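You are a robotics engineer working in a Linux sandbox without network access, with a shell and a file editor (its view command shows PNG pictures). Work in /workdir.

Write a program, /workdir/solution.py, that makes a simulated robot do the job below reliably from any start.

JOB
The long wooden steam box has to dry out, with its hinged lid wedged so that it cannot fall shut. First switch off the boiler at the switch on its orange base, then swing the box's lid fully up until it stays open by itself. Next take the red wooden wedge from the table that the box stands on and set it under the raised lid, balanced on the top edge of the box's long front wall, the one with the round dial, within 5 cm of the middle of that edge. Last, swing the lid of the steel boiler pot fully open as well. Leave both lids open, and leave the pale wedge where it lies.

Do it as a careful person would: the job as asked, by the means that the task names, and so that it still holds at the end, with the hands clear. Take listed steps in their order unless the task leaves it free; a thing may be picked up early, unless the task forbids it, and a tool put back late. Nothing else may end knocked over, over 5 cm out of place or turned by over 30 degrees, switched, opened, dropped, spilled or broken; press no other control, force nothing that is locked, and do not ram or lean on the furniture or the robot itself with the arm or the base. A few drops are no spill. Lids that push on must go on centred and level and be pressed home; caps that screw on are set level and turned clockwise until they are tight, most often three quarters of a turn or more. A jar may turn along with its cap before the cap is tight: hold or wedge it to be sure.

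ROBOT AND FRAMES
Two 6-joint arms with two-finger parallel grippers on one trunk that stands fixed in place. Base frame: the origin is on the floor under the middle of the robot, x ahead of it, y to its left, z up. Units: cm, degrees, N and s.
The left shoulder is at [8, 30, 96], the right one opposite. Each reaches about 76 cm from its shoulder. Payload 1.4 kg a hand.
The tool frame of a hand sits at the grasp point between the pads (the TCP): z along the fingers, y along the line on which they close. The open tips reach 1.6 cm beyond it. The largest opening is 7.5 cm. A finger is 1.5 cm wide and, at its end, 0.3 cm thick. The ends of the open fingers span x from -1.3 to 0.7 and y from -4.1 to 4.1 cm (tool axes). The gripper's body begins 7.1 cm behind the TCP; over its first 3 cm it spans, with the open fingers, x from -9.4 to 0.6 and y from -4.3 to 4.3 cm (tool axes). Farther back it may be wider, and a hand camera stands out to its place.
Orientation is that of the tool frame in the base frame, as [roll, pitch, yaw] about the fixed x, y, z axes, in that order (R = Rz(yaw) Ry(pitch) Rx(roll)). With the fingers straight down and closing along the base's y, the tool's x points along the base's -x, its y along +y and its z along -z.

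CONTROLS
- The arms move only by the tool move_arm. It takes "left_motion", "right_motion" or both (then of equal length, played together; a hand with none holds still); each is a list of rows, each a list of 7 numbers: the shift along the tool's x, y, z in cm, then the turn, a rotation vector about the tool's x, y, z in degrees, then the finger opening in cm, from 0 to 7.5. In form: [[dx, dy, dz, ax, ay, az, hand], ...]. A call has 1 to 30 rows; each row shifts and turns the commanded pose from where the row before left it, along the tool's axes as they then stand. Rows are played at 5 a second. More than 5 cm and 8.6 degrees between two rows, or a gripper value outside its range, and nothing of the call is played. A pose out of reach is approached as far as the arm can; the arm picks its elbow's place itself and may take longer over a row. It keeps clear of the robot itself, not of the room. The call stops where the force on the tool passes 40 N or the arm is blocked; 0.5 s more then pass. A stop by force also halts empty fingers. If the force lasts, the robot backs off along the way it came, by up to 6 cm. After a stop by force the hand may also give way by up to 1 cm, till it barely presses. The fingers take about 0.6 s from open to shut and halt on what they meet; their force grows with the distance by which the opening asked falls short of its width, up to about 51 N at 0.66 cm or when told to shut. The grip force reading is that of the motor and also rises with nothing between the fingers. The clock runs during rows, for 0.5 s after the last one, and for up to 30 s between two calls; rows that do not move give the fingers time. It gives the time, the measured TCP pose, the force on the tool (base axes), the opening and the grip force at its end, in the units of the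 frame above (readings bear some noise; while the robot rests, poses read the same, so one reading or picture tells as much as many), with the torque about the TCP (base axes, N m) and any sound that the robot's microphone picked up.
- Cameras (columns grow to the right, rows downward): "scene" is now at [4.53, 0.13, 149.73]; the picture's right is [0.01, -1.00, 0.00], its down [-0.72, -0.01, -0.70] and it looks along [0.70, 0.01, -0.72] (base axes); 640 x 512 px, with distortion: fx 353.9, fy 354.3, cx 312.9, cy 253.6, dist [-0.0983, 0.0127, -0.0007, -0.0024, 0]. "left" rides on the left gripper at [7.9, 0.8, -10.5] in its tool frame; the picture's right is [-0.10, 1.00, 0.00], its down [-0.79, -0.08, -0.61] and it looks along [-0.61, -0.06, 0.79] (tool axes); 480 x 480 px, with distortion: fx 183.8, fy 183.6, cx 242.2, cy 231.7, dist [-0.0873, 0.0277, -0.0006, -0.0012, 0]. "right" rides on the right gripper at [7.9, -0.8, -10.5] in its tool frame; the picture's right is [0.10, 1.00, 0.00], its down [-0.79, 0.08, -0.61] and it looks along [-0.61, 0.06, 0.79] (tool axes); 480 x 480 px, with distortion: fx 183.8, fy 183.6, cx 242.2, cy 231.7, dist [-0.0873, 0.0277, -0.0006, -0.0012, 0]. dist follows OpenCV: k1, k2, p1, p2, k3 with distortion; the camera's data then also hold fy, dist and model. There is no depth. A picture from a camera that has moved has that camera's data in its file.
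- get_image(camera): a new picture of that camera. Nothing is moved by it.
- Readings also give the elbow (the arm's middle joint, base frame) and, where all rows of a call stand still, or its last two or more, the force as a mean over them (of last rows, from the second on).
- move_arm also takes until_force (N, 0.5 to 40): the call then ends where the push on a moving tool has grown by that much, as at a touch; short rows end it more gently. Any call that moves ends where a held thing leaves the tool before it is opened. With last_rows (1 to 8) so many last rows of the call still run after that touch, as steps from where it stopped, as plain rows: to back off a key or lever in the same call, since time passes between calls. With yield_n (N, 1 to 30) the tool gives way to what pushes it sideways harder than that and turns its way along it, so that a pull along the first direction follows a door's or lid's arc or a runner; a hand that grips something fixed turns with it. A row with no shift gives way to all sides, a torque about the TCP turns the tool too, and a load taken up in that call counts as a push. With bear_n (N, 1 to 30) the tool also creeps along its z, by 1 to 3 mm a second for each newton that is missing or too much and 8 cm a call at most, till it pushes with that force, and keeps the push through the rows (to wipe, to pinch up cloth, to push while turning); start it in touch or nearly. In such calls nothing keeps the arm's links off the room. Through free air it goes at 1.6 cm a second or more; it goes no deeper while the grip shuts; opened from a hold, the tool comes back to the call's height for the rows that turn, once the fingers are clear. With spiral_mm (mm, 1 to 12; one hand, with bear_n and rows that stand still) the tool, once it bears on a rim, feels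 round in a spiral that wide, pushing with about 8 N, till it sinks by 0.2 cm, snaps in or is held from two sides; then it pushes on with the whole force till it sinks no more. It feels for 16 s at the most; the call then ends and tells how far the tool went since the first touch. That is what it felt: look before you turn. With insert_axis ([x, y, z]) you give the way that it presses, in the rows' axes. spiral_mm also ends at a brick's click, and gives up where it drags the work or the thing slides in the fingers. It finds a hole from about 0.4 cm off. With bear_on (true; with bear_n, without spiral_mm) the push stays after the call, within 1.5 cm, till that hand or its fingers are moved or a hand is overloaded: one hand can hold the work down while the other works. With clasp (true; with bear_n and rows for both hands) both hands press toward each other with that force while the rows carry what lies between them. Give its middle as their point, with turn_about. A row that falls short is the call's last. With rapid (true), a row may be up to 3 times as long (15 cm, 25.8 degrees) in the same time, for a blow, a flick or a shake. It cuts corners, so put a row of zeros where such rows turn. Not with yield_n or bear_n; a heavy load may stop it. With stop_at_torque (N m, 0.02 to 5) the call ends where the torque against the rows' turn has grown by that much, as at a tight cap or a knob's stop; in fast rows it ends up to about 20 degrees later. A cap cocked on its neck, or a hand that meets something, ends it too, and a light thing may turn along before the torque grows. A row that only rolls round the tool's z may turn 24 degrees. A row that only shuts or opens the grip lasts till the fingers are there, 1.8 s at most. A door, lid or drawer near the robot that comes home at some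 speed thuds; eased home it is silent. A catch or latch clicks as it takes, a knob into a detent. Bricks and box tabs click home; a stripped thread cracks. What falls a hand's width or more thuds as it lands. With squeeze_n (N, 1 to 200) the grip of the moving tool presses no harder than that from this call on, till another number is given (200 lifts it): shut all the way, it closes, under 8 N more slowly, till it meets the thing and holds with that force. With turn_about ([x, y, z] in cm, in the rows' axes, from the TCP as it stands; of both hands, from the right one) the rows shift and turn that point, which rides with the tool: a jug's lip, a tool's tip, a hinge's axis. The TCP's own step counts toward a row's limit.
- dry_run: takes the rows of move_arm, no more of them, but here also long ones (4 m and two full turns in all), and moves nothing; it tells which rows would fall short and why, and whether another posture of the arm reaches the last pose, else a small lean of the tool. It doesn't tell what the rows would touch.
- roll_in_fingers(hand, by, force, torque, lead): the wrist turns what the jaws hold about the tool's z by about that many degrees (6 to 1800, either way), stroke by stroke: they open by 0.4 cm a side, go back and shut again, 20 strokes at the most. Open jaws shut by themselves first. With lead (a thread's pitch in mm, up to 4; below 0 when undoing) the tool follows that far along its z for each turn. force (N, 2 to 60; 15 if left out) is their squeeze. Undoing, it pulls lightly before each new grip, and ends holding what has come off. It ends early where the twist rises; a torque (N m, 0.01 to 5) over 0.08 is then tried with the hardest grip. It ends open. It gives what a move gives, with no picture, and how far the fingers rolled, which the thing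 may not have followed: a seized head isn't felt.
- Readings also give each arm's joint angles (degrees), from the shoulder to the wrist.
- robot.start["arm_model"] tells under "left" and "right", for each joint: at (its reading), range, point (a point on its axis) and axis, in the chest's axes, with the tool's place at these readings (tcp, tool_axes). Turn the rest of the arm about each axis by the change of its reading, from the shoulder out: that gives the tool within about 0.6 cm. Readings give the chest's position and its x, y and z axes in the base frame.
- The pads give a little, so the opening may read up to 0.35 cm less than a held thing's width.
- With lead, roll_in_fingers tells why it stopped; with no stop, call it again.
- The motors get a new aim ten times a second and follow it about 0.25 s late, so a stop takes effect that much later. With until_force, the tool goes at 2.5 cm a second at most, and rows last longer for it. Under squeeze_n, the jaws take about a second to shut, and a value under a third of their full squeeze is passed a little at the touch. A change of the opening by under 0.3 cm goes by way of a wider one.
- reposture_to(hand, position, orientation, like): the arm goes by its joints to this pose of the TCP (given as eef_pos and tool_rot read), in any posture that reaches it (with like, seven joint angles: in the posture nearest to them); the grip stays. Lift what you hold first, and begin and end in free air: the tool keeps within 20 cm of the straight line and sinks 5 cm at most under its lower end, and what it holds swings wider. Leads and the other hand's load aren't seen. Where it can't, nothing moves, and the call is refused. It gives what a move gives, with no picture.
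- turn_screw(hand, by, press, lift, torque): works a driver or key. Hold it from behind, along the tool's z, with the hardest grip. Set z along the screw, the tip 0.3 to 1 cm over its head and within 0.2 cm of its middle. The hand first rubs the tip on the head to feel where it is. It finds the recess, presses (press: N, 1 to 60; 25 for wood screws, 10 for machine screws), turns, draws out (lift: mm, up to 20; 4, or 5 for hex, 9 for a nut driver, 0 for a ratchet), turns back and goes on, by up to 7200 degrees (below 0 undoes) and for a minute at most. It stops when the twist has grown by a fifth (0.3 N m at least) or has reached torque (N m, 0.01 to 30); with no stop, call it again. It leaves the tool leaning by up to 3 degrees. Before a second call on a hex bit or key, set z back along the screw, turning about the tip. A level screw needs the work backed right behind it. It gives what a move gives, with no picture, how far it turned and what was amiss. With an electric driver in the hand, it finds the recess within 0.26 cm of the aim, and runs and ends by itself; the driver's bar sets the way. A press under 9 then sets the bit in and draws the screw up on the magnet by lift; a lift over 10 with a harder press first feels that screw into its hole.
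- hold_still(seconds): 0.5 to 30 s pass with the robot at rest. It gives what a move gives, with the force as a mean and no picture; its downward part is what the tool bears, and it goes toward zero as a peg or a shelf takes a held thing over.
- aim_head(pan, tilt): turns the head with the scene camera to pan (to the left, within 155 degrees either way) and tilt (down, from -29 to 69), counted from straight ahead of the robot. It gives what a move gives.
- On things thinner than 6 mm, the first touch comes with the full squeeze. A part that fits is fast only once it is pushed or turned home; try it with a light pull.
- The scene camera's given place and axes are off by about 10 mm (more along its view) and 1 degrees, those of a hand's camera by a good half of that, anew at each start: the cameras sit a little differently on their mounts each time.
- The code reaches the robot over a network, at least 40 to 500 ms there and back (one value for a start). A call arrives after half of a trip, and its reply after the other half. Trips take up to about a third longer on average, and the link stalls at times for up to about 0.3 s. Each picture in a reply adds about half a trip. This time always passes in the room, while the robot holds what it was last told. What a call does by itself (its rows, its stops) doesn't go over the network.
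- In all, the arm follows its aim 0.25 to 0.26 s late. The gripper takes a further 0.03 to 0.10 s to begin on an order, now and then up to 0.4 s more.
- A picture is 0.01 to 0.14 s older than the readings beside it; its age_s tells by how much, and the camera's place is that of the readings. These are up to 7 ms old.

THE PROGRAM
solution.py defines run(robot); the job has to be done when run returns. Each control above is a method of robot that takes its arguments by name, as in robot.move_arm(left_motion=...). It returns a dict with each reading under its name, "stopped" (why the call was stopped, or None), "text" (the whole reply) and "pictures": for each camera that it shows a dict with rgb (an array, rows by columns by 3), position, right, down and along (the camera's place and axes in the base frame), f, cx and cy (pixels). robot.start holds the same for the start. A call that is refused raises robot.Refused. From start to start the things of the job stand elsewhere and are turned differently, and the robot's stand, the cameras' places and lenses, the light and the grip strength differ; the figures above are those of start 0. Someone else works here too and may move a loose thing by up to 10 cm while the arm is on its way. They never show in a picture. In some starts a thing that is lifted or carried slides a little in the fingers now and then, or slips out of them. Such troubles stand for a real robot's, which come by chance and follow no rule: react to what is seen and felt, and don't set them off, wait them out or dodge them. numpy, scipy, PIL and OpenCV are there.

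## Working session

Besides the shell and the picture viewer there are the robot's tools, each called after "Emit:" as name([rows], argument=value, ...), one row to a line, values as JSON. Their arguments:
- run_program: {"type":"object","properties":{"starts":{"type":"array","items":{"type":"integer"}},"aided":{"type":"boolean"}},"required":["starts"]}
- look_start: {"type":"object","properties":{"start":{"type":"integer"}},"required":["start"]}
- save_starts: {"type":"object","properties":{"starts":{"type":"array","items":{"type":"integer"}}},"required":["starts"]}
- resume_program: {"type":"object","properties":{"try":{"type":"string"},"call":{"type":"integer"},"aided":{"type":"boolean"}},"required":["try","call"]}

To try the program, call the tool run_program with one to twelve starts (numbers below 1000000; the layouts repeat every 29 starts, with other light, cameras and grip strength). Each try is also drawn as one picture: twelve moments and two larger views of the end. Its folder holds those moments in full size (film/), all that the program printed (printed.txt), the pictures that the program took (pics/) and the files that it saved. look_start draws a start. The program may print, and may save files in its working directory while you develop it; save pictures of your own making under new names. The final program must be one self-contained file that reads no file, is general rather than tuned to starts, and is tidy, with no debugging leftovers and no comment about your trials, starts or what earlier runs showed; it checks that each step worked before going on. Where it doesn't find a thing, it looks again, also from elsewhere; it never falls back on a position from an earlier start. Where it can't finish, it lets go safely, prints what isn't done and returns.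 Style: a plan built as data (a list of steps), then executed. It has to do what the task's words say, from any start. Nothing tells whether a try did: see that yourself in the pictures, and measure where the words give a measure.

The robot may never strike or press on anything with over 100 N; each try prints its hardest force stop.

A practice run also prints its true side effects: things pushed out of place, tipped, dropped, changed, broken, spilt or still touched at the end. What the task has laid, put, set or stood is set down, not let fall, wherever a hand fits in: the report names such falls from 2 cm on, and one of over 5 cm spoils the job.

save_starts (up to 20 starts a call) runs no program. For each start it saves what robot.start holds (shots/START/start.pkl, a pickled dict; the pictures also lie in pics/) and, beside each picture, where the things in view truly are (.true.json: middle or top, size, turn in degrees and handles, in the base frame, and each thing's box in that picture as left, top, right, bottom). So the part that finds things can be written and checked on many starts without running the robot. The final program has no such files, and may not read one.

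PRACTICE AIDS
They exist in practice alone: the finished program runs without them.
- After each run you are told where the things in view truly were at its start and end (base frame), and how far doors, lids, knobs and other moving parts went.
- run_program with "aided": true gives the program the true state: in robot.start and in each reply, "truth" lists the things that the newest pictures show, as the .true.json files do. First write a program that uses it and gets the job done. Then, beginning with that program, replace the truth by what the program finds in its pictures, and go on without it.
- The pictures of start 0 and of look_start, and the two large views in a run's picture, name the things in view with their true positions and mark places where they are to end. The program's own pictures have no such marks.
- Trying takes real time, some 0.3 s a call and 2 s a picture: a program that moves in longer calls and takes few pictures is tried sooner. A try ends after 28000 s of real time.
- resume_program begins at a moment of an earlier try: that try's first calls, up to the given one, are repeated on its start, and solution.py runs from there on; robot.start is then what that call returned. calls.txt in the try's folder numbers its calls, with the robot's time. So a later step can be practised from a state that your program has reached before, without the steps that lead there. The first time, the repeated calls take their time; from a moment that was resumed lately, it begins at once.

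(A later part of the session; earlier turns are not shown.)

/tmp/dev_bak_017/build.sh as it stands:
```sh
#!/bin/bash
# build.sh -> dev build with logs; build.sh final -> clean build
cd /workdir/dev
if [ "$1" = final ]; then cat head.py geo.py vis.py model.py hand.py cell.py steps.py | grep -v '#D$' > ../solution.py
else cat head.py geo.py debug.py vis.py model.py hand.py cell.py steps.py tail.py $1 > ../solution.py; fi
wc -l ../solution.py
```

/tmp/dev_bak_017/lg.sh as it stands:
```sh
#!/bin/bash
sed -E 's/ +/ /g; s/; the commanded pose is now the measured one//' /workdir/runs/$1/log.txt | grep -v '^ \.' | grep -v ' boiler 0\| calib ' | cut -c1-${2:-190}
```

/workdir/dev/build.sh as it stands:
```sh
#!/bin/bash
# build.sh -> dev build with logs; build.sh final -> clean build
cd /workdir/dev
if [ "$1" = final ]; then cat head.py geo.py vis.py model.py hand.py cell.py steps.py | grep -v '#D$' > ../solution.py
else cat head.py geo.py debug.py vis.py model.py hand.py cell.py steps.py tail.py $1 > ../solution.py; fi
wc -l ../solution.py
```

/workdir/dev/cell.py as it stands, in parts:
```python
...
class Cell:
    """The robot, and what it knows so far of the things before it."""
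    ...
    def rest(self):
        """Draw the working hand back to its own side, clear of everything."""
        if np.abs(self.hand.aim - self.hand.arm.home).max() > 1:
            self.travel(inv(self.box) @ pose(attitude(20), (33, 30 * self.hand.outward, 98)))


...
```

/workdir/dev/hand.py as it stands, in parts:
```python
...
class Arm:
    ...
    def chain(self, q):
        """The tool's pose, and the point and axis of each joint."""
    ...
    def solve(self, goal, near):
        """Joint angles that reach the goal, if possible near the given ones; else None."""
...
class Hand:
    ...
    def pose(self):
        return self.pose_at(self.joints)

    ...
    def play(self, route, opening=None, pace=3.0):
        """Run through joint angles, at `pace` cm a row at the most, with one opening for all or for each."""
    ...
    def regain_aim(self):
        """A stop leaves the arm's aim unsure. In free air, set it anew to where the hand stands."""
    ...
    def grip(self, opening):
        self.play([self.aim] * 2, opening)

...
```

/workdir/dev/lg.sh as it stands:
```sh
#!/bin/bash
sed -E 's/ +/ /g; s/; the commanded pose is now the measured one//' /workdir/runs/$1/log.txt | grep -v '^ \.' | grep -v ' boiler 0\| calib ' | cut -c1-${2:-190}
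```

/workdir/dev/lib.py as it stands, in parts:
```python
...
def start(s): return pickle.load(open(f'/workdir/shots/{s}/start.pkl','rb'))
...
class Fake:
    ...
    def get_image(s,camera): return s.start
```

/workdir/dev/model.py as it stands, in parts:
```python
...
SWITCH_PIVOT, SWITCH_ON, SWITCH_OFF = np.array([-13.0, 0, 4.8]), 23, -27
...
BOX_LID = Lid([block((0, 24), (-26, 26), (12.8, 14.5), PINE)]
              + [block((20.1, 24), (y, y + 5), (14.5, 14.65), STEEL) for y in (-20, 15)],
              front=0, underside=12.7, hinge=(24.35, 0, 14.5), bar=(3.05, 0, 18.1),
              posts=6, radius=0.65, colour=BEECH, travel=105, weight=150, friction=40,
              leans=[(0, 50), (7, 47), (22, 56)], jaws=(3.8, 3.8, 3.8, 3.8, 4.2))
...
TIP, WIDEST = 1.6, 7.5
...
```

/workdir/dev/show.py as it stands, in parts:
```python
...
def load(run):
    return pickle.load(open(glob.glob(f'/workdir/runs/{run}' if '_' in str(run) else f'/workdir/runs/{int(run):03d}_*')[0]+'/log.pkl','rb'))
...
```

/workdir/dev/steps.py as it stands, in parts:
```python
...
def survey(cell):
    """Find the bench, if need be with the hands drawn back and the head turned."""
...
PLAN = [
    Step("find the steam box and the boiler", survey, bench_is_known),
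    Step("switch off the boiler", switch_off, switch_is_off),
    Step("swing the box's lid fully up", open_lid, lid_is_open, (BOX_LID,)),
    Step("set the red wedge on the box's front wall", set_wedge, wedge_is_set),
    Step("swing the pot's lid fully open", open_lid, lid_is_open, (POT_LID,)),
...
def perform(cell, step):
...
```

Emit:
run_program(starts=[15,26,29], aided=true)

```text
start 15: the program ran to its end; ended at 123 s after 80 calls; force stops 0; side effects: padauk wedge on the floor; padauk wedge was dropped, not set down; picture: runs/024_start15/film.png
truly, at the start (base frame, cm): steam boiler switch middle [47.9, -28.0, 77.9], turned to 50.0 degrees (shut 0.0, open 50.0); steam box lid middle [62.9, 13.0, 86.0], turned to -0.0 degrees (shut 0.0, open 105.0); padauk wedge middle [46.2, 26.0, 73.5], turned 0.0 degrees; boiler lid middle [62.7, -28.0, 94.7], turned to -0.0 degrees (shut 0.0, open 110.0); pine wedge middle [46.5, -15.0, 73.5], turned 0.0 degrees
truly, at the end (base frame, cm): steam boiler switch middle [47.9, -28.0, 77.9], turned to 50.0 degrees (shut 0.0, open 50.0); steam box lid middle [77.7, 13.0, 99.1], turned to 105.0 degrees (shut 0.0, open 105.0); boiler lid middle [62.7, -28.0, 94.7], turned to -0.0 degrees (shut 0.0, open 110.0); pine wedge middle [46.5, -15.0, 73.5], turned 0.0 degrees
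truly, parts that move: steam boiler switch turns from 0 (shut) to 50 (open) degrees: 50 at the start, 50 to 50 on the way, 50 at the end; steam box lid turns from 0 (shut) to 105 (open) degrees: -0 at the start, -0 to 105 on the way, 105 at the end; boiler lid turns from 0 (shut) to 110 (open) degrees: -0 at the start, -0 to -0 on the way, -0 at the end
d0/11(-3.1,16,-0,t0) d0/10(-61.0,22,-72,t0) the red wedge is nowhere on

start 26: the program ran to its end; ended at 79 s after 51 calls; force stops 0; side effects: padauk wedge tipped; padauk wedge was dropped, not set down; picture: runs/024_start26/film.png
truly, at the start (base frame, cm): steam boiler switch middle [47.9, -38.0, 77.9], turned to 50.0 degrees (shut 0.0, open 50.0); steam box lid middle [62.9, 3.0, 86.0], turned to -0.0 degrees (shut 0.0, open 105.0); padauk wedge middle [48.5, 20.0, 73.5], turned 0.0 degrees; boiler lid middle [62.7, -38.0, 94.7], turned to -0.0 degrees (shut 0.0, open 110.0); pine wedge middle [48.8, -21.0, 73.5], turned 0.0 degrees
truly, at the end (base frame, cm): steam boiler switch middle [47.9, -38.0, 77.9], turned to 50.0 degrees (shut 0.0, open 50.0); steam box lid middle [77.7, 3.0, 99.1], turned to 105.0 degrees (shut 0.0, open 105.0); boiler lid middle [62.7, -38.0, 94.7], turned to -0.0 degrees (shut 0.0, open 110.0); pine wedge middle [48.8, -21.0, 73.5], turned 0.0 degrees
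truly, parts that move: steam boiler switch turns from 0 (shut) to 50 (open) degrees: 50 at the start, 50 to 50 on the way, 50 at the end; steam box lid turns from 0 (shut) to 105 (open) degrees: -0 at the start, -0 to 105 on the way, 105 at the end; boiler lid turns from 0 (shut) to 110 (open) degrees: -0 at the start, -0 to -0 on the way, -0 at the end
d0/11(16.7,-10,-73,t169) the red wedge is nowhere on

start 29: the program ran to its end; ended at 93 s after 64 calls; force stops 0; side effects: padauk wedge on the floor; padauk wedge was dropped, not set down; padauk wedge was let fall 72 cm into its place; picture: runs/024_start29/film.png
truly, at the start (base frame, cm): steam boiler switch middle [47.9, -23.0, 77.9], turned to 50.0 degrees (shut 0.0, open 50.0); steam box lid middle [62.9, 18.0, 86.0], turned to -0.0 degrees (shut 0.0, open 105.0); padauk wedge middle [46.2, 37.8, 73.5], turned 0.0 degrees; boiler lid middle [62.7, -23.0, 94.7], turned to -0.0 degrees (shut 0.0, open 110.0); pine wedge middle [46.5, -3.2, 73.5], turned 0.0 degrees
truly, at the end (base frame, cm): steam boiler switch middle [47.9, -23.0, 77.9], turned to 50.0 degrees (shut 0.0, open 50.0); steam box lid middle [77.7, 18.0, 99.1], turned to 105.0 degrees (shut 0.0, open 105.0); padauk wedge middle [36.1, 45.0, 1.1], turned 113.0 degrees; boiler lid middle [62.7, -23.0, 94.7], turned to -0.0 degrees (shut 0.0, open 110.0); pine wedge middle [46.5, -3.2, 73.5], turned 0.0 degrees
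truly, parts that move: steam boiler switch turns from 0 (shut) to 50 (open) degrees: 50 at the start, 50 to 50 on the way, 50 at the end; steam box lid turns from 0 (shut) to 105 (open) degrees: -0 at the start, -0 to 105 on the way, 105 at the end; boiler lid turns from 0 (shut) to 110 (open) degrees: -0 at the start, -0 to -0 on the way, -0 at the end
d0/11(-16.1,26,-72,t0) the red wedge is nowhere on
```

```bash
cd /workdir/dev; grep DROPPED ../runs/021_start15/log.txt; grep -n . ../runs/022_start29/calls.txt | sed -n '55,80p' | cut -c1-150; grep -c . ../runs/021_start15/calls.txt; head -3 ../runs/021_start15/calls.txt
```

```text
 32.4 c16 DROPPED [-2.66 14.04 -0.   -8.    0.  ]
 57.3 c30 DROPPED [ -1.11  12.94   0.4  -97.    90.  ]
 80.1 c42 DROPPED [ -4.27   9.75  -1.   179.   169.  ]
101.8 c54 DROPPED [-3.04 14.05 -0.    4.    0.  ]
128.5 c70 DROPPED [  -1.44   11.63    0.4  -125.     90.  ]
165.7 c89 DROPPED [  -2.7     9.45   -1.   -178.    169.  ]
192.1 c105 DROPPED [  -4.83   10.36   -1.   -175.    169.  ]
221.8 c120 DROPPED [ -4.57  10.85  -1.   179.   169.  ]
250.9 c135 DROPPED [ -6.6  -65.48 -72.4   34.     0.  ]
55:55 84.6 s move_arm
56:56 84.7 s get_image
57:57 86.4 s move_arm
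58:58 87.4 s move_arm
59:59 88.2 s move_arm
60:60 89.0 s move_arm
61:61 89.8 s move_arm
62:62 91.4 s move_arm
63:63 91.5 s get_image
64:64 93.6 s move_arm
65:65 94.8 s move_arm
66:66 97.8 s move_arm
67:67 99.0 s move_arm
68:68 100.4 s move_arm
69:69 100.6 s get_image
70:70 102.1 s get_image
71:71 105.7 s move_arm
72:72 106.5 s reposture_to
73:73 108.8 s move_arm
74:74 108.9 s get_image
75:75 112.8 s move_arm
76:76 112.9 s get_image
77:77 115.0 s move_arm
78:78 115.8 s move_arm
79:79 117.6 s move_arm
80:80 117.7 s get_image
177
1 0.1 s get_image
2 4.8 s get_image
3 5.7 s get_image
```

```bash
cd /workdir/dev; grep ' 57.[0-9] s\| 128.[0-9] s' ../runs/021_start15/calls.txt; cat ../runs/022_start29/printed.txt
cat > mkres.py <<'EOF'
import pickle,sys
st=pickle.load(open(f'/workdir/shots/{sys.argv[1]}/start.pkl','rb'))
import numpy as np
am={s:{k:np.array(v).tolist() for k,v in d.items()} for s,d in st['arm_model'].items()}
open('ex11.py','w').write('''
def _run(robot):
    if 'arm_model' not in robot.start: robot.start['arm_model']=%r; print('no model')
    robot.start['pictures']={c:robot.get_image(camera=c)['pictures'][c] for c in ('left','right')}
    cell=Cell(robot)
    if %s: cell.angles[BOX_LID]=105; cell.switch=SWITCH_OFF
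    h=cell.hands[0]; h.aim_is_sure=False; h.regain_aim()
    h.play([h.arm.solve(pose(p=(-5,0,3))@h.arm.chain(h.joints)[0],h.joints)]); h.grip(WIDEST)
    survey(cell)
    if not cell.angles[BOX_LID]: perform(cell,PLAN[2])
    print(perform(cell,PLAN[3]))
    cell.rest()
'''%(am,sys.argv[2]))
EOF
python3 mkres.py 15 False; ./build.sh ex11.py
```

```text
40 57.3 s move_arm
41 57.3 s get_image
92 128.5 s move_arm
93 128.6 s get_image
Trying to set the red wedge on the box's front wall: stopped in row 12 (left hand): the held thing left the tool; the commanded pose is now the measured one.
1441 ../solution.py
```

Emit:
resume_program(try="021_start15", call=40, aided=true)

```text
start 15: the program ran to its end; ended at 265 s after 117 calls; force stops 0; side effects: padauk wedge on the floor; padauk wedge was dropped, not set down; picture: runs/025_start15/film.png
truly, at the start (base frame, cm): steam boiler switch middle [47.9, -28.0, 77.9], turned to 50.0 degrees (shut 0.0, open 50.0); steam box lid middle [62.9, 13.0, 86.0], turned to -0.0 degrees (shut 0.0, open 105.0); padauk wedge middle [46.2, 26.0, 73.5], turned 0.0 degrees; boiler lid middle [62.7, -28.0, 94.7], turned to -0.0 degrees (shut 0.0, open 110.0); pine wedge middle [46.5, -15.0, 73.5], turned 0.0 degrees
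truly, at the end (base frame, cm): steam boiler switch middle [47.9, -28.0, 77.9], turned to 50.0 degrees (shut 0.0, open 50.0); steam box lid middle [62.9, 13.0, 86.0], turned to -0.0 degrees (shut 0.0, open 105.0); padauk wedge middle [17.4, 11.4, 1.1], turned 5.0 degrees; boiler lid middle [62.7, -28.0, 94.7], turned to -0.0 degrees (shut 0.0, open 110.0); pine wedge middle [46.5, -15.0, 73.5], turned 0.0 degrees
truly, parts that move: steam boiler switch turns from 0 (shut) to 50 (open) degrees: 50 at the start, 50 to 50 on the way, 50 at the end; steam box lid turns from 0 (shut) to 105 (open) degrees: -0 at the start, -0 to 41.6 on the way, -0 at the end; boiler lid turns from 0 (shut) to 110 (open) degrees: -0 at the start, -0 to -0 on the way, -0 at the end
Trying to swing the box's lid fully up: the lid does not give.
Trying to set the red wedge on the box's front wall: the red wedge is nowhere on the bench.
check failed set the red wedge on the box's front wall
Trying to set the red wedge on the box's front wall: the red wedge is nowhere on the bench.
check failed set the red wedge on the box's front wall
Trying to set the red wedge on the box's front wall: the red wedge is nowhere on the bench.
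check failed set the red wedge on the box's front wall
Trying to set the red wedge on the box's front wall: the red wedge is nowhere on the bench.
check failed set the red wedge on the box's front wall
False
```

Emit:
resume_program(try="021_start15", call=92, aided=true)

```text
start 15: the program ran to its end; ended at 258 s after 83 calls; force stops 0; side effects: none; picture: runs/026_start15/film.png
truly, at the start (base frame, cm): steam boiler switch middle [47.9, -28.0, 77.9], turned to 50.0 degrees (shut 0.0, open 50.0); steam box lid middle [62.9, 13.0, 86.0], turned to -0.0 degrees (shut 0.0, open 105.0); padauk wedge middle [46.2, 26.0, 73.5], turned 0.0 degrees; boiler lid middle [62.7, -28.0, 94.7], turned to -0.0 degrees (shut 0.0, open 110.0); pine wedge middle [46.5, -15.0, 73.5], turned 0.0 degrees
truly, at the end (base frame, cm): steam boiler switch middle [47.9, -28.0, 77.9], turned to 50.0 degrees (shut 0.0, open 50.0); steam box lid middle [77.7, 13.0, 99.1], turned to 105.0 degrees (shut 0.0, open 105.0); padauk wedge middle [52.0, 13.5, 86.1], turned 0.0 degrees; boiler lid middle [62.7, -28.0, 94.7], turned to -0.0 degrees (shut 0.0, open 110.0); pine wedge middle [46.5, -15.0, 73.5], turned 0.0 degrees
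truly, parts that move: steam boiler switch turns from 0 (shut) to 50 (open) degrees: 50 at the start, 50 to 50 on the way, 50 at the end; steam box lid turns from 0 (shut) to 105 (open) degrees: -0 at the start, -0 to 105 on the way, 105 at the end; boiler lid turns from 0 (shut) to 110 (open) degrees: -0 at the start, -0 to -0 on the way, -0 at the end
Trying to set the red wedge on the box's front wall: stopped in row 10 (left hand): the held thing left the tool; the commanded pose is now the measured one.
check failed set the red wedge on the box's front wall
True
```

```bash
cd /workdir/dev; ./lg.sh 025_start15 150 | head -42; echo; ./lg.sh 026_start15 170 | sed -n '/== set the red/,$p' | grep -v ' look \| travel \|settled\|chose'
```

```text
 60.3 c3 bench [0.7, 0.5, 0.51, 0.28] [0.73]
 60.3 c3 look #0 [0.67] [-0.85 2.74 -0.35 -2.26 2.88 0.88]
 60.3 c3 == swing the box's lid fully up
 60.3 c3 chose left 2 [ 21. 21. 38. -38. 98. -93.] [ 46. 64. 113. 9. 133. -50.]
 60.3 c3 travel (0, 0, 0) [5.82 3.25 5.21]
 71.1 c4 look #1 [0.65] [ 0.2 0.32 -0.13 1.06 0.57 -0.6 ]
 73.3 c5 look #2 [0.59] [-0.18 -0.09 -0.13 0.23 0.38 -0.51]
 75.1 c6 settled [-0.12 0.04 -0.12 0.22 0.07 -0.06] dq [-0.33 0.69 -0.8 -0.21 -0.16 0.14]
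 76.5 c7 look #3 [0.52] [-0.02 0.01 0.02 0. 0.33 -0.22]
 78.3 c8 settled [-0.11 0.04 -0.1 0.26 0.33 0.03] dq [-0.29 0.8 -0.82 -0.72 -0.32 -0.39]
 80.4 c9 lid 0 0.0 -0.0 F 8.9 lag -0.0 [ 0. 0.4 0. 1.9 -0. 0. ] 7.43 [ 3. 0. 10.] lead 7.3
 81.4 c10 lid 4 1.9 -0.0 F 8.9 lag 0.6 [-0.2 0.5 -0.6 2.6 0.4 -0.5] 7.43 [ 7. -2. 11.] lead 6.7
 84.0 c11 lid 22 18.8 -0.0 F 7.7 lag 0.6 [-0.7 0.4 -0.4 3.4 0.8 -0.1] 3.87 [4. 2. 7.] lead 7.2
 85.2 c12 lid 27 24.2 -0.0 F 7.9 lag 0.3 [-0.2 0.2 -0.3 3.2 1.1 -0.4] 3.87 [-1. 5. 7.] lead 8.5
 87.9 c13 lid 41 41.6 -0.0 F 8.5 lag 1.8 [-0.1 0.1 -2.2 1.1 3.9 -2. ] 7.4 [ 7. -4. 11.] lead 9.6
 89.4 c14 !! None stopped in row 2 (left hand): the arm was blocked (hand on something outside)
 93.0 c15 !! None stopped in row 13 (left hand): the arm was blocked (hand on something outside)
 96.7 c16 !! None stopped in row 13 (left hand): the arm was blocked (hand on something outside)
100.4 c17 !! None stopped in row 13 (left hand): the arm was blocked (hand on something outside)
104.1 c18 !! None stopped in row 13 (left hand): the arm was blocked (hand on something outside)
121.0 c31 !! thud None
121.0 c31 FAILED swing the box's lid fully up the lid does not give
122.3 c32 look #4 [0.68] [ 0.01 0.05 -0.13 0.26 -0.08 -0.07]
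122.3 c32 angle [55, 50, 48, 46, 49, 51, 58, 60, 60, 60, 60, 60, 56, 55, 51, 42, 31, 30]
122.3 c32 == set the red wedge on the box's front wall
122.3 c32 look #5 [0.4, 0.35, 0.28] [-0.23 0.01 0.01 0.24 -0.52 0.03]
122.3 c32 overview #6 0.35
127.7 c33 travel (0, 0, 0) [6.99 5.74 8.99]
130.2 c34 look #7 [0.43, 0.39, 0.31] [ 0.32 -0.27 -0.76 0.4 0.46 -0.13]
130.2 c34 wedge #8 1.17 2 [-2.7 14.55 -0.02] [-0.17 -1.18 -9.94] true [ -1.11 12.94 0.4 -97. 90. ]
130.2 c34 chose left 1 [ 7. 25. 88. -0. 92. -93.] [ 25. 32. 124. 38. 101. -67.]
136.7 c35 travel (0, 0, 0) [6.81 2.97 3.65]
138.1 c36 look #9 [0.38, 0.32, 0.2] [ 0.38 0. -0.4 1.07 -1. 0.05]
138.1 c36 wedge #10 0.98 0 [-1.53 14.63 0.02] [ 0.1 0.2 -4.51] true [ -1.11 12.94 0.4 -97. 90. ]
138.1 c36 look #11 [0.36, 0.26, 0.19] [ 0.08 0.01 -0.16 0.3 -0.06 0.15]
138.1 c36 wedge #12 0.97 0 [-1.52 14.65 0.01] [ 0.1 0.01 -4.46] true [ -1.11 12.94 0.4 -97. 90. ]
138.1 c36 chose left 1 [ 12. 16. 124. -9. 97. -79.] [ 13. 33. 129. 7. 98. -78.]
138.1 c36 travel (0, 0, 0) [3.26 3. 3. ]
147.9 c37 look #13 [0.36, 0.3, 0.22] [-0.54 0.3 0.71 -0.56 -0.31 0.57]
156.6 c43 settled [ 0.29 -0.11 0.19 -0.15 -0.58 -0.01] dq [-0.08 0.32 0.7 1.65 -0. 0.15]
161.7 c45 !! thud None
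161.7 c45 look #14 [0.43, 0.36, 0.29] [-0.14 0.03 0.13 -0.77 -0.41 0.14]

174.8 c25 == set the red wedge on the box's front wall
174.8 c25 wedge #6 0.86 2 [-2.94 13.6 -0.01] [ 0.15 -0.59 -5.48] true [ -1.44 11.63 0.4 -125. 90. ]
184.1 c27 wedge #8 1.06 2 [-2.94 13.62 -0.04] [-0.26 -0.73 -5.64] true [ -1.44 11.63 0.4 -125. 90. ]
188.7 c28 wedge #9 0.99 2 [-2.91 13.61 0.03] [-0.71 -1.1 -5.36] true [ -1.44 11.63 0.4 -125. 90. ]
188.7 c28 grasp [-3.35 15.55 3.28] [ 0.36 -0.04 -0.93] 3.3895002799600293
193.7 c32 wedge #10 0.87 2 [-2.89 13.71 -0.03] [-0.12 -0.24 -5.83] true [ -1.44 11.63 0.4 -125. 90. ]
196.7 c34 gripped 1.82 [-2.25 13.75 0.8 0. 69. ]
199.3 c35 !! None stopped in row 10 (left hand): the held thing left the tool
199.3 c35 FAILED set the red wedge on the box's front wall stopped in row 10 (left hand): the held thing left the tool
201.9 c37 wedge #12 1.18 0 [-3.91 12.46 -0.02] [-0.39 -0.51 2.54] true [-3.82 12.45 -0. 3. 0. ]
201.9 c37 == set the red wedge on the box's front wall
201.9 c37 wedge #14 1.19 0 [-3.91 12.46 -0.03] [-0.41 -0.55 2.54] true [-3.82 12.45 -0. 3. 0. ]
216.0 c40 wedge #16 1.27 0 [-3.96 12.4 0.08] [ 0.01 -0.78 2.64] true [-3.82 12.45 -0. 3. 0. ]
220.7 c41 wedge #17 1.27 0 [-3.93 12.48 0.05] [ 0.04 -0.95 2.48] true [-3.82 12.45 -0. 3. 0. ]
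220.7 c41 grasp [-4.36 13.81 2.43] [ 0.22 0.01 -0.97] 5.0
227.7 c47 wedge #18 1.25 0 [-3.94 12.36 0.04] [ 0.26 -0.87 2.42] true [-3.82 12.45 -0. 3. 0. ]
230.9 c49 gripped 2.97 [-3.84 12.45 0.2 4. 7. ]
236.3 c50 in hand #20 0.8 [-0.02 0.04 -0.13 3.44 -0.09 -0.52] at [ 0.97 2.27 15.57] [ 0.25 -3.22 0.44] true [ 0.93 2.15 15.3 1. 4. ] 2.92
241.4 c54 in hand #22 0.7 [ 0. -0.02 -0.01 0.55 0.25 0.21] at [ 0.97 1.97 13.36] [-0.34 -0.66 -0.2 ] true [ 1.05 1.95 13.1 0. 1. ] 2.92
245.2 c57 down [ 0.12 -0.13 0.36 -0.33 -0.07 0.06] [ 1.05 1.85 12.7 0. 1. ] [-0.24 -0.3 1.39 -0.95 0.09 0.13]
246.4 c58 down [ 0.07 -0.15 0.08 -1. -0.34 0.24] [ 1.05 1.85 12.6 0. 0. ] [-0.02 0.46 1.04 -0.6 1.01 -0.29]
247.4 c59 down [ 0.04 -0.19 0.07 -0.9 -0.37 0.04] [ 1.05 1.85 12.6 0. 0. ] [ 0.08 1.14 0.9 -0.84 1.83 -0.24]
249.7 c61 released [ 1.05 1.85 12.6 0. 0. ]
252.2 c62 wedge #24 1.16 0 [ 1.08 2.17 12.8 ] [-0.15 -0.11 0. ] true [ 1.05 1.85 12.6 0. 0. ]
```

View /workdir/runs/025_start15/film.png

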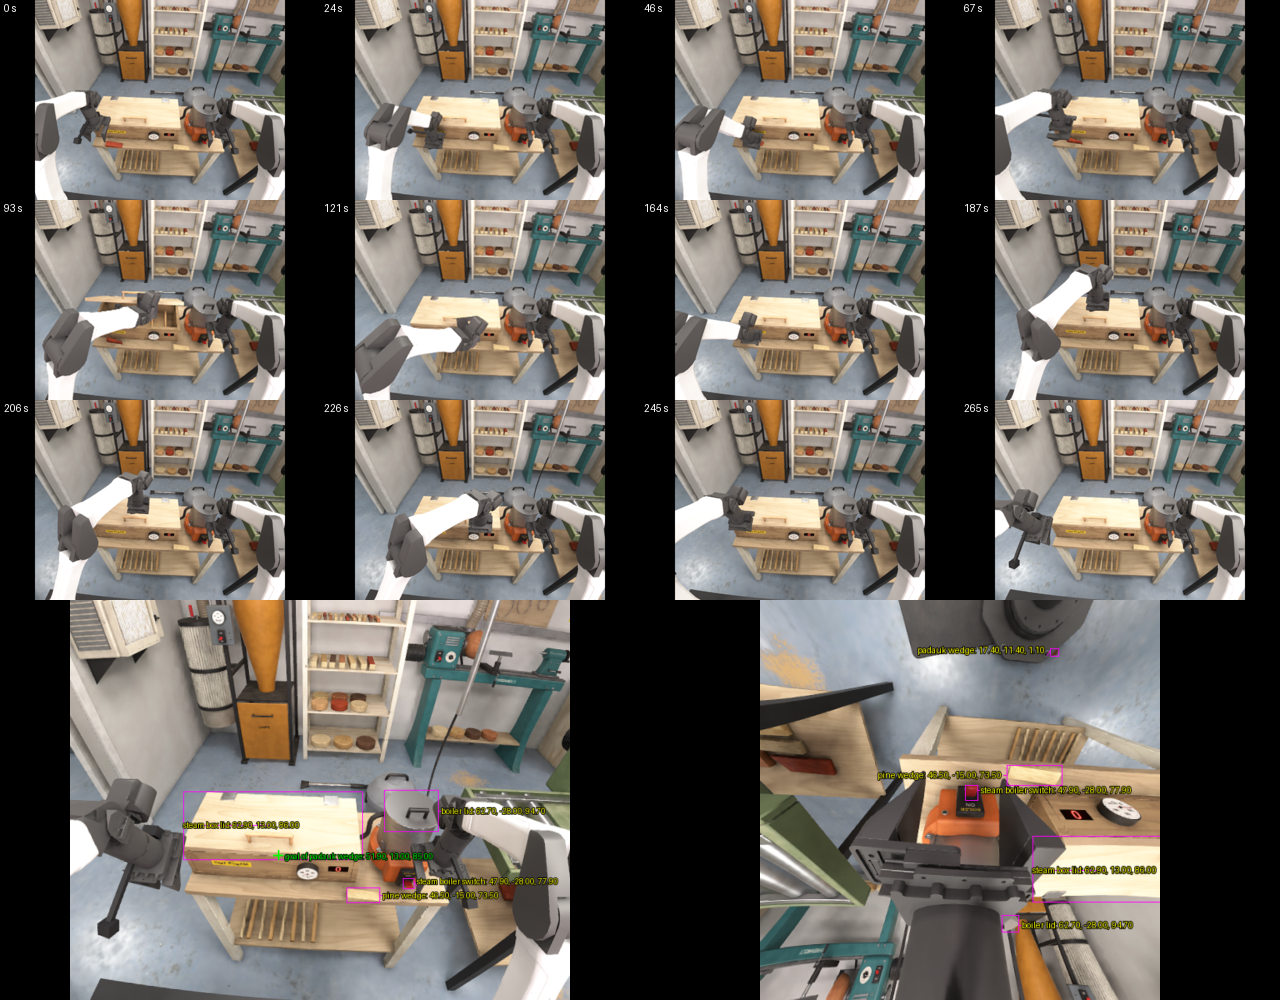

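```bash
cd /workdir/dev; for r in ../runs/01[567]_* ../runs/02[346]_*; do b=$(basename $r); echo -n "$b "; ./lg.sh $b 200 | grep ' lid 4[0-9] ' | head -1 | cut -d' ' -f4-; done; for r in ../runs/01[67]_* ../runs/020_*; do b=$(basename $r); ./lg.sh $b 200 | grep ' angle ' | sed 's/.*angle //; s/,//g' | cut -c1-32 | tr '\n' ' '; echo; done
```

```text
015_start2 lid 40 40.6 -0.0 F 8.7 lag -0.6 [ 0.1 0.2 0.7 0.1 -1.6 0.5] 7.52 [ 7. -2. 9.] lead 6.6
015_start3 lid 43 41.4 -0.0 F 8.1 lag 0.0 [ 0.1 -0.1 -0.1 0.1 -0.3 -0.3] 7.48 [ 5. -2. 9.] lead 6.7
015_start4 lid 41 41.0 -0.0 F 8.5 lag -0.3 [ 0. 0. 0.4 -0.1 -0.8 -0.2] 7.51 [ 7. -1. 8.] lead 6.8
015_start5 lid 41 39.9 -0.0 F 8.8 lag -0.0 [ 0.1 -0.1 -0. -0.3 -0.1 -0.5] 7.49 [11. -6. 9.] lead 7.6
015_start55 lid 40 38.2 -0.0 F 8.3 lag 0.0 [ 0. -0.1 -0.1 -0.2 -0.4 0.1] 7.49 [-2. 6. 6.] lead 6.8
015_start7 lid 40 39.7 -0.0 F 8.8 lag -0.2 [ 0. 0.1 0.3 0. -1. 0.2] 7.51 [ 6. -3. 9.] lead 6.7
016_start10 lid 43 42.0 -0.0 F 8.5 lag -0.2 [-0. 0.2 0.3 -0. -0.6 -0.2] 7.48 [ 7. -4. 8.] lead 6.7
016_start11 lid 41 41.5 -0.0 F 8.5 lag -0.4 [ 0.2 -0. 0.3 -0.3 -1. 0. ] 7.52 [ 9. -7. 10.] lead 7.2
016_start13 lid 43 42.4 -0.0 F 8.2 lag -0.2 [ 0. -0.1 0.2 -0.4 -0.5 -0.6] 7.51 [10. -4. 8.] lead 6.9
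016_start14 lid 43 42.0 -0.0 F 8.3 lag -0.2 [ 0.1 -0.2 0.1 -0.6 -0.4 -1.1] 7.5 [ 8. -4. 8.] lead 6.7
016_start7 lid 40 39.8 -0.0 F 8.9 lag -0.3 [-0. 0.1 0.4 0.5 -1.2 0.8] 7.52 [ 5. -2. 8.] lead 6.9
016_start8 lid 43 40.1 -0.0 F 8.2 lag 0.5 [-0. -0.1 -0.6 -0. 0.3 -0.6] 7.49 [ 7. -3. 9.] lead 6.2
017_start15 lid 41 39.9 -0.0 F 8.7 lag -0.1 [ 0.2 -0. -0.1 -0.2 -0.3 -1. ] 7.5 [ 5. -3. 9.] lead 6.3
017_start16 lid 41 41.3 -0.0 F 8.7 lag -0.3 [ 0.1 0.4 0.3 0.2 -0.8 0.5] 7.5 [ 8. -5. 8.] lead 6.6
017_start19 lid 43 41.0 -0.0 F 8.1 lag 0.1 [ 0. 0. -0.2 0.1 -0.1 -0.1] 7.49 [ 4. -3. 8.] lead 6.9
017_start20 lid 43 42.8 -0.0 F 8.3 lag -0.4 [ 0. 0.3 0.4 0. -1.1 0.4] 7.51 [ 8. -4. 8.] lead 6.3
017_start21 lid 41 41.0 -0.0 F 8.5 lag -0.3 [ 0.1 -0. 0.3 -0.2 -0.8 -0.1] 7.5 [ 7. -3. 8.] lead 7.2
017_start22 lid 43 40.4 -0.0 F 8.2 lag 0.4 [-0. -0.3 -0.5 -0.2 0.1 -0.8] 7.51 [ 9. -4. 8.] lead 6.2
017_start23 lid 41 40.3 -0.0 F 8.7 lag -0.1 [ 0.1 0. 0.1 -0.2 -0.5 -0.3] 7.51 [ 7. -4. 8.] lead 7.3
017_start9 lid 43 43.1 -0.0 F 8.3 lag -0.5 [ 0.2 0.3 0.5 -0.2 -1.2 0.5] 7.5 [ 7. -4. 9.] lead 6.5
023_start15 lid 41 40.2 -0.0 F 8.9 lag -0.2 [ 0.2 -0. 0.1 -0. -0.3 -0.8] 7.49 [ 7. -3. 9.] lead 7.0
023_start26 lid 40 37.6 -0.0 F 8.4 lag 0.3 [ 0. -0.2 -0.3 -0. -0.2 -0.2] 7.48 [ 7. -2. 9.] lead 6.7
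024_start15 lid 41 40.3 -0.0 F 8.9 lag -0.3 [ 0.2 0.1 0.2 -0.1 -0.5 -0.3] 7.51 [ 6. -2. 8.] lead 6.9
024_start26 lid 40 36.6 -0.0 F 8.2 lag 0.6 [-0. -0.2 -0.8 0. 0.3 -0.3] 7.47 [ 7. -2. 8.] lead 6.6
024_start29 lid 41 41.3 -0.0 F 8.5 lag -0.2 [ 0. 0.2 0.3 -0.2 -1.1 -0. ] 7.5 [ 7. -2. 8.] lead 6.2
026_start15 41 40.5 -0.0 F 9.0 lag -0.3 [ 0.1 0.1 0.4 0.2 -0.6 -0.3] 7.51 [ 8. -4. 9.] lead 6.9
[88 71 65 63 59 57 52 47 44 42 3 [66 62 59 56 54 54 59 60 60 59 6 [76 71 65 64 63 56 52 51 52 50 5 [0 0 0 0 0 0 0 0 0 0 0 0 0 0 0 0 [78 79 78 76 69 60 52 46 42 37 3 
[84 74 61 59 56 53 47 45 37 29 2 [73 67 59 57 56 57 56 58 57 54 4 [76 69 64 54 52 50 47 56 55 48 5 [0 0 0 0 0 0 0 0 0 0 0 0 0 0 0 0 [73 73 69 63 56 46 40 35 29 25 2 
[84 76 65 58 53 49 44 39 37 34 2 [66 63 58 54 53 53 52 52 54 56 5 [74 67 61 53 51 51 60 59 57 49 4 [0 0 0 0 0 0 0 0 0 0 0 0 0 0 0 0 [80 80 79 74 64 53 46 40 35 30 2 
[83 76 63 54 52 46 40 36 33 30 2 [69 61 56 53 52 52 52 53 54 53 5 [76 68 61 57 51 50 50 55 57 53 5 [0 0 0 0 0 0 0 0 0 0 0 0 0 0 0 0 [76 76 73 67 62 52 46 39 34 28 2 
[86 74 63 60 59 57 55 48 39 32 2 [69 65 61 58 57 57 57 57 58 58 5 [76 67 63 55 54 53 50 60 61 56 5 [0 0 0 0 0 0 0 0 0 0 0 0 0 0 0 0 [73 74 71 65 55 45 38 33 27 25 2 
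[85 75 58 55 54 49 49 42 36 29 2 [72 64 60 53 53 52 51 52 53 51 4 [77 74 67 64 59 49 45 46 47 43 4 [0 0 0 0 0 0 0 0 0 0 0 0 0 0 0 0 [74 72 68 62 52 45 38 31 28 25 2 
[83 72 56 53 52 48 45 41 33 30 2 [68 61 54 51 50 52 50 51 52 51 4 [77 69 62 54 53 52 57 62 60 53 5 [0 0 0 0 0 0 0 0 0 0 0 0 0 0 0 0 [80 79 77 70 60 50 43 37 32 28 2 
[83 76 57 55 53 50 46 38 35 30 2 [72 65 58 53 55 54 53 53 51 49 4 [70 63 57 50 44 42 36 34 34 32 3 [0 0 0 0 0 0 0 0 0 0 0 0 0 0 0 0 [72 72 70 65 56 46 40 32 27 25 2 
[87 78 61 55 54 49 46 40 32 29 2 [66 64 58 55 56 55 55 54 56 57 5 [77 74 65 57 55 54 54 53 51 43 4 [0 0 0 0 0 0 0 0 0 0 0 0 0 0 0 0 [76 77 74 67 56 47 38 33 27 24 2 
[83 73 55 54 52 50 48 43 37 31 2 [67 62 56 53 54 56 54 56 56 57 5 [79 74 66 61 58 50 50 50 53 48 4 [0 0 0 0 0 0 0 0 0 0 0 0 0 0 0 0 [75 74 71 64 53 45 38 32 27 25 2 
[87 82 66 58 54 49 45 41 37 33 3 [66 63 54 53 53 52 54 54 57 54 4 [81 76 68 62 60 59 58 54 51 45 5 [0 0 0 0 0 0 0 0 0 0 0 0 0 0 0 0 [75 74 72 66 56 49 43 38 34 31 2 
[84 71 58 57 56 52 50 42 36 32 2 [63 58 50 48 51 53 53 55 57 59 5 [78 74 66 54 50 47 50 51 51 49 4 [0 0 0 0 0 0 0 0 0 0 0 0 0 0 0 0 [77 77 73 67 56 48 40 35 31 27 2 
[84 71 60 60 60 59 54 49 43 35 3 [63 59 53 50 50 52 55 58 58 60 6 [77 68 64 52 50 50 48 57 58 52 5 [0 0 0 0 0 0 0 0 0 0 0 0 0 0 0 0 [77 77 74 68 60 50 44 37 30 25 2 
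[86 71 65 64 63 59 54 51 44 35 2 [67 64 60 53 52 52 55 56 57 60 6 [69 65 59 51 45 45 45 45 46 45 3 [0 0 0 0 0 0 0 0 0 0 0 0 0 0 0 0 [73 71 70 64 53 45 39 33 27 23 2 
[82 74 56 54 53 46 45 39 32 25 2 [85 79 62 58 54 50 45 39 37 35 2 [77 65 48 46 46 45 43 43 41 42 4 [80 68 53 47 48 48 45 43 42 40 3 [82 80 59 56 56 55 50 45 41 37 3 [0 0 0 0 0 0 0 0 0 0 0 0 0 0 0 0 [0 0 0 0 0 0 0 0 0 0 0 0 0 0 0 0 
[85 73 61 60 60 56 54 47 41 35 2 [85 73 61 60 56 55 51 46 41 30 2 [82 82 79 71 62 50 43 40 42 42 3 
[84 72 60 59 55 52 48 44 36 28 2 [86 72 59 58 54 52 49 43 36 28 2 [83 77 65 63 58 52 49 46 40 39 4 
```

```bash
cd /workdir/dev; cat vis.py | sed -n '60,222p'; cat show.py lib.py
```

```text
        return ((points[:, 2] > 0.4 * np.linalg.norm(points, axis=1))
                & np.all((pixels > border) & (pixels < size - 1 - border), 1))


def cast(solids, origin, rays):
    """Depth and shaded colour along rays; the colour is NaN on a body without one."""
    depth = np.full(len(rays), np.inf)
    colour = np.tile(np.array(BACKDROP, float), (len(rays), 1))
    for solid in solids:
        reach, normals = solid.hit(origin, rays)
        nearer = reach < depth
        depth[nearer] = reach[nearer]
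        colour[nearer] = np.multiply(solid.colour or np.nan, 0.85 + 0.2 * normals[nearer, 2:])
    return depth, colour


class Outline:
    """The edges of some bodies as a camera would see them, with the colour step across each."""

    def __init__(self, view, solids, camera, spacing=5.0, least_step=22):
        self.view, self.camera = view, camera
        eye, to_camera = camera[:3, 3], inv(camera)
        a, b, n1, n2 = np.concatenate([s.edges for s in solids if s.traced]).transpose(1, 0, 2)
        facing1, facing2 = (((eye - a) * n).sum(1) > 0 for n in (n1, n2))
        drawn = (facing1 != facing2) | (facing1 & ((n1 * n2).sum(1) < 0.7))
        a, b = a[drawn], b[drawn]
        counts = np.ceil(np.linalg.norm(b - a, axis=1) / 0.15).astype(int)
        edge = np.repeat(np.arange(len(a)), counts)
        share = np.concatenate([(np.arange(n) + 0.5) / n for n in counts])
        points = a[edge] + share[:, None] * (b - a)[edge]
        seen = apply(to_camera, points)
        run = view.pixels(apply(to_camera, points + ((b - a) / counts[:, None])[edge])) - view.pixels(seen)
        length = np.linalg.norm(run, axis=1) * view.shows(seen)
        picked = np.diff(np.floor(np.cumsum(length) / spacing), prepend=0) > 0
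        points, seen, normals = points[picked], seen[picked], unit(run[picked] @ QUARTER_TURN)
        steps, good = np.zeros((len(points), 3)), np.zeros(len(points), bool)
        if len(points):
            pixels = view.pixels(seen)
            rays = view.rays(np.r_[pixels, pixels + 1.5 * normals, pixels - 1.5 * normals])
            depth, colour = cast(solids, eye, rays @ camera[:3, :3].T)
            depth = np.minimum(depth, cast(view.blockers, np.zeros(3), rays)[0])[:len(points)]
            _, ahead, behind = np.split(colour, 3)
            steps = np.nan_to_num((ahead - behind) @ OPPONENT.T)
            good = (depth > np.linalg.norm(seen, axis=1) - 0.15) & (np.linalg.norm(steps, axis=1) >= least_step)
        self.points, self.normals, self.steps = points[good], normals[good], steps[good]
        self.pixels = view.pixels(seen[good])

    def __len__(self):
        return len(self.points)

    def slope(self, offsets, directions):
        """How the picture's colour changes at some offsets from each point."""
        where = (self.pixels[:, None] + offsets).astype(np.float32)
        return sum(cv2.remap(image, where, None, cv2.INTER_LINEAR) * directions[:, None, k:k + 1]
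                   for k, image in enumerate(self.view.slopes))

    def match(self, offsets):
        """How well the picture shows each edge at some offsets from its place: 0 to 1, and the slope."""
        slope = self.slope(offsets, self.normals)
        size = np.linalg.norm(self.steps, axis=1, keepdims=True)
        along = np.maximum(np.einsum("nkc,nc->nk", slope, self.steps / size), 0)
        agreement = along / (np.linalg.norm(slope, axis=2) + 1e-6)
        return agreement * along ** 2 / (along ** 2 + (1.5 + 0.06 * size) ** 2), along

    def score(self, slack=1.5):
        """The share of the outline that the picture bears out."""
        if len(self) < 8:
            return 0.0
        offsets = np.arange(-slack, slack + 0.1, 0.75)[:, None] * self.normals[:, None]
        return float(self.match(offsets)[0].max(1).mean())

    def sharpness(self):
        """Like score, but blind to colour, as it has to be for steel that mirrors the room."""
        if len(self) < 30:
            return 0.0
        offsets = np.linspace(-1.5, 1.5, 5)[:, None] * self.normals[:, None]
        across, along = (np.linalg.norm(self.slope(offsets, directions), axis=2)
                         for directions in (self.normals, self.normals @ QUARTER_TURN))
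        return float((np.maximum(across - 1.5 * along, 0) / (across + 2)).max(1).mean())

    def nearest_edges(self, span):
        """For each point, the offset along its normal to the likeliest edge, and its weight."""
        offsets = np.arange(-span, span + 0.1, 0.5)
        quality, slope = self.match(offsets[:, None] * self.normals[:, None])
        peak = (slope[:, 1:-1] > slope[:, :-2]) & (slope[:, 1:-1] >= slope[:, 2:])
        merit = peak * quality[:, 1:-1] * np.exp(-0.5 * (offsets[1:-1] / span) ** 2)
        rows, best = np.arange(len(self)), merit.argmax(1)
        before, at, after = (slope[rows, best + k] for k in range(3))
        between = 0.25 * (before - after) / np.minimum(before - 2 * at + after, -1e-6)
        return offsets[best + 1] + np.clip(between, -0.5, 0.5), merit[rows, best]

    def snugness(self):
        """Like score, but fine enough to tell shapes apart that differ by a pixel or two."""
        offsets, quality = self.nearest_edges(3)
        return float((quality * np.exp(-offsets ** 2)).mean())

    def flow(self, motion, values):
        """Pixels moved for each unit of each of the values that place the bodies."""
        back = inv(self.camera) @ inv(motion(values))
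        return np.stack([self.view.pixels(apply(back @ motion(values + 0.01 * e), self.points)) - self.pixels
                         for e in np.eye(len(values))], -1) / 0.01


def search(outline, flow, rng, reach=48, cell=2):
    """Likely placements of an outline, found by annealed sampling from a unit normal prior."""
    ticks = np.arange(-reach, reach + 1, cell)
    grid = np.stack(np.meshgrid(ticks, ticks, indexing="ij"), -1).reshape(-1, 2)
    sharp = outline.match(grid)[0].reshape(len(outline), len(ticks), len(ticks)).astype(np.float32)
    wide = ndimage.gaussian_filter(ndimage.maximum_filter(sharp, (1, 3, 3)), (0, 0.8, 0.8))
    size = flow.shape[2]
    flat = flow.reshape(-1, size)
    rows = np.arange(len(outline))
    tries = rng.normal(size=(6000, size)) * 1.2
    for table, jitter, kept in ((wide, 3, 300), (wide, 2, 200), (wide + sharp, 1.2, 150),
                                (wide + sharp, 0.7, 100), (wide + sharp, 0.5, 50), (wide + sharp, 0.3, 1)):
        moves = (tries @ flat.T).reshape(len(tries), -1, 2)
        cells = np.clip((moves + reach) / cell + 0.5, 0, len(ticks) - 1).astype(np.int16)
        merit = table[rows, cells[..., 0], cells[..., 1]].mean(1) - 0.002 * (tries ** 2).sum(1)
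        best = tries[np.argsort(-merit)[:kept]]
        spread = np.linalg.cholesky(np.linalg.inv(flat.T @ flat / len(outline) / jitter ** 2 + 4 * np.eye(size)))
        tries = np.r_[best, np.repeat(best, 10, 0) + rng.normal(size=(10 * kept, size)) @ spread.T]
    return best[0]


def register(view, solids, camera, centre, shift, turn, fixed=(), wide=True):
    """Fit bodies to a picture.

    They may be off by about `shift` along and `turn` about the axes through `centre`; `fixed`
    bodies stay put as their backdrop. Returns the motion that fits them and the fit's score.
    """
    sigma = np.r_[np.broadcast_to(shift, 3), np.broadcast_to(turn, 3)]

    def motion(values):
        return pose(p=(values * sigma)[:3]) @ about(centre, rot((values * sigma)[3:]))

    def outline_at(values, spacing):
        back = inv(motion(values))
        return Outline(view, solids + moved(fixed, back, False), back @ camera, spacing)

    values = np.zeros(6)
    spacing = float(np.clip(len(outline_at(values, 4)) / 100, 1.5, 8))
    outline = outline_at(values, spacing)
    if wide and len(outline) >= 8:
        values = search(outline, outline.flow(motion, values), np.random.default_rng(0))
    for span in (6, 4, 3, 2, 2):
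        outline = outline_at(values, spacing)
        if len(outline) < 8:
            return np.eye(4), 0.0
        offsets, quality = outline.nearest_edges(span)
        J = np.einsum("nd,ndk->nk", outline.normals, outline.flow(motion, values))
        change = np.zeros(6)
        for _ in range(5):
            weight = 0.5 * quality / (1 + ((offsets - J @ change) / (0.35 * span)) ** 2)
            change = np.linalg.solve((J.T * weight) @ J + np.eye(6), (J.T * weight) @ offsets - values)
        values = values + change
    return motion(values), outline_at(values, spacing).score()


def find_camera(view, solids, guess, shift, turn, wide=True):
    """The camera's pose in the frame of some bodies, and the fit's score."""
    motion, score = register(view, solids, guess, guess[:3, 3], shift, turn, wide=wide)
    return inv(motion) @ guess, score

exec(open('/workdir/dev/lib.py').read())
import glob
def load(run):
    return pickle.load(open(glob.glob(f'/workdir/runs/{run}' if '_' in str(run) else f'/workdir/runs/{int(run):03d}_*')[0]+'/log.pkl','rb'))
def unpack(e):
    n,d,sol,cam=e; K=d['K']
    v=View(dict(rgb=d['rgb'],f=K[0,0],fy=K[1,1],cx=K[0,2],cy=K[1,2],dist=d['dist'],right=X,down=Y,along=Z,position=0*X))
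    v.blockers=[Solid(c) for c in d['blockers']]
    return v,[Solid(*s) for s in sol],cam
if __name__=='__main__':
    L=load(sys.argv[1]); ims=[]
    for i in sys.argv[2].split(','):
        v,sol,cam=unpack(L[int(i)]); ims.append(lab(overlay(v,sol,cam,float(sys.argv[4]) if len(sys.argv)>4 else 1,L[int(i)][0]!='scene' and v.rgb.shape[1]==480),'#'+i))
    montage(ims,int(sys.argv[3]))
import sys,pickle,json,time,os
sys.path.insert(0,"/workdir/dev")
for f in('geo.py','debug.py','vis.py','model.py','hand.py','cell.py','steps.py'):
    if os.path.exists('/workdir/dev/'+f): exec(compile(open('/workdir/dev/'+f).read(),f,'exec'))
from mont import *
np.set_printoptions(suppress=True,precision=2,linewidth=200)
def read_pose(r, side):
    return pose(Rotation.from_euler('xyz', r[side + '_tool_rot'], degrees=True).as_matrix(), r[side + '_eef_pos'])
def start(s): return pickle.load(open(f'/workdir/shots/{s}/start.pkl','rb'))
def truth(s):
    T={}
    for c in ('scene','left','right'):
        for t in json.load(open(f'/workdir/shots/{s}/pics/000_{c}.true.json'))['things']: T[t['name']]=t
    c=T['steam box lid']; yaw=math.degrees(math.atan2(-c['axis'][0],c['axis'][1]))
    B=pose(rot(Z,yaw),(*c['centre'][:2],72.4))@pose(p=(-11.95,0,0))
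    w=T['padauk wedge']; W=inv(B)@pose(rot(Z,w['yaw']),(*w['centre'][:2],72.4))@pose(p=(0,1.35,0))
    return B,W
def overlay(view,solids,cam,k=2,flip=True):
    o=Outline(view,solids,cam,3); im=cv2.resize(view.rgb,None,fx=k,fy=k,interpolation=cv2.INTER_CUBIC)
    if len(o):
      q=o.match(np.linspace(-1.5,1.5,5)[:,None]*o.normals[:,None])[0].max(1)
      for p,w in zip(o.pixels,q): cv2.circle(im,tuple(int(v) for v in ((p+.5)*k)),1,(0,255,0) if w>.4 else (255,0,255),-1)
    return np.ascontiguousarray(im[::-1,::-1]) if flip else im
class Fake:
    class Refused(Exception): pass
    def __init__(s,k): s.start=start(k)
    def get_image(s,camera): return s.start
```

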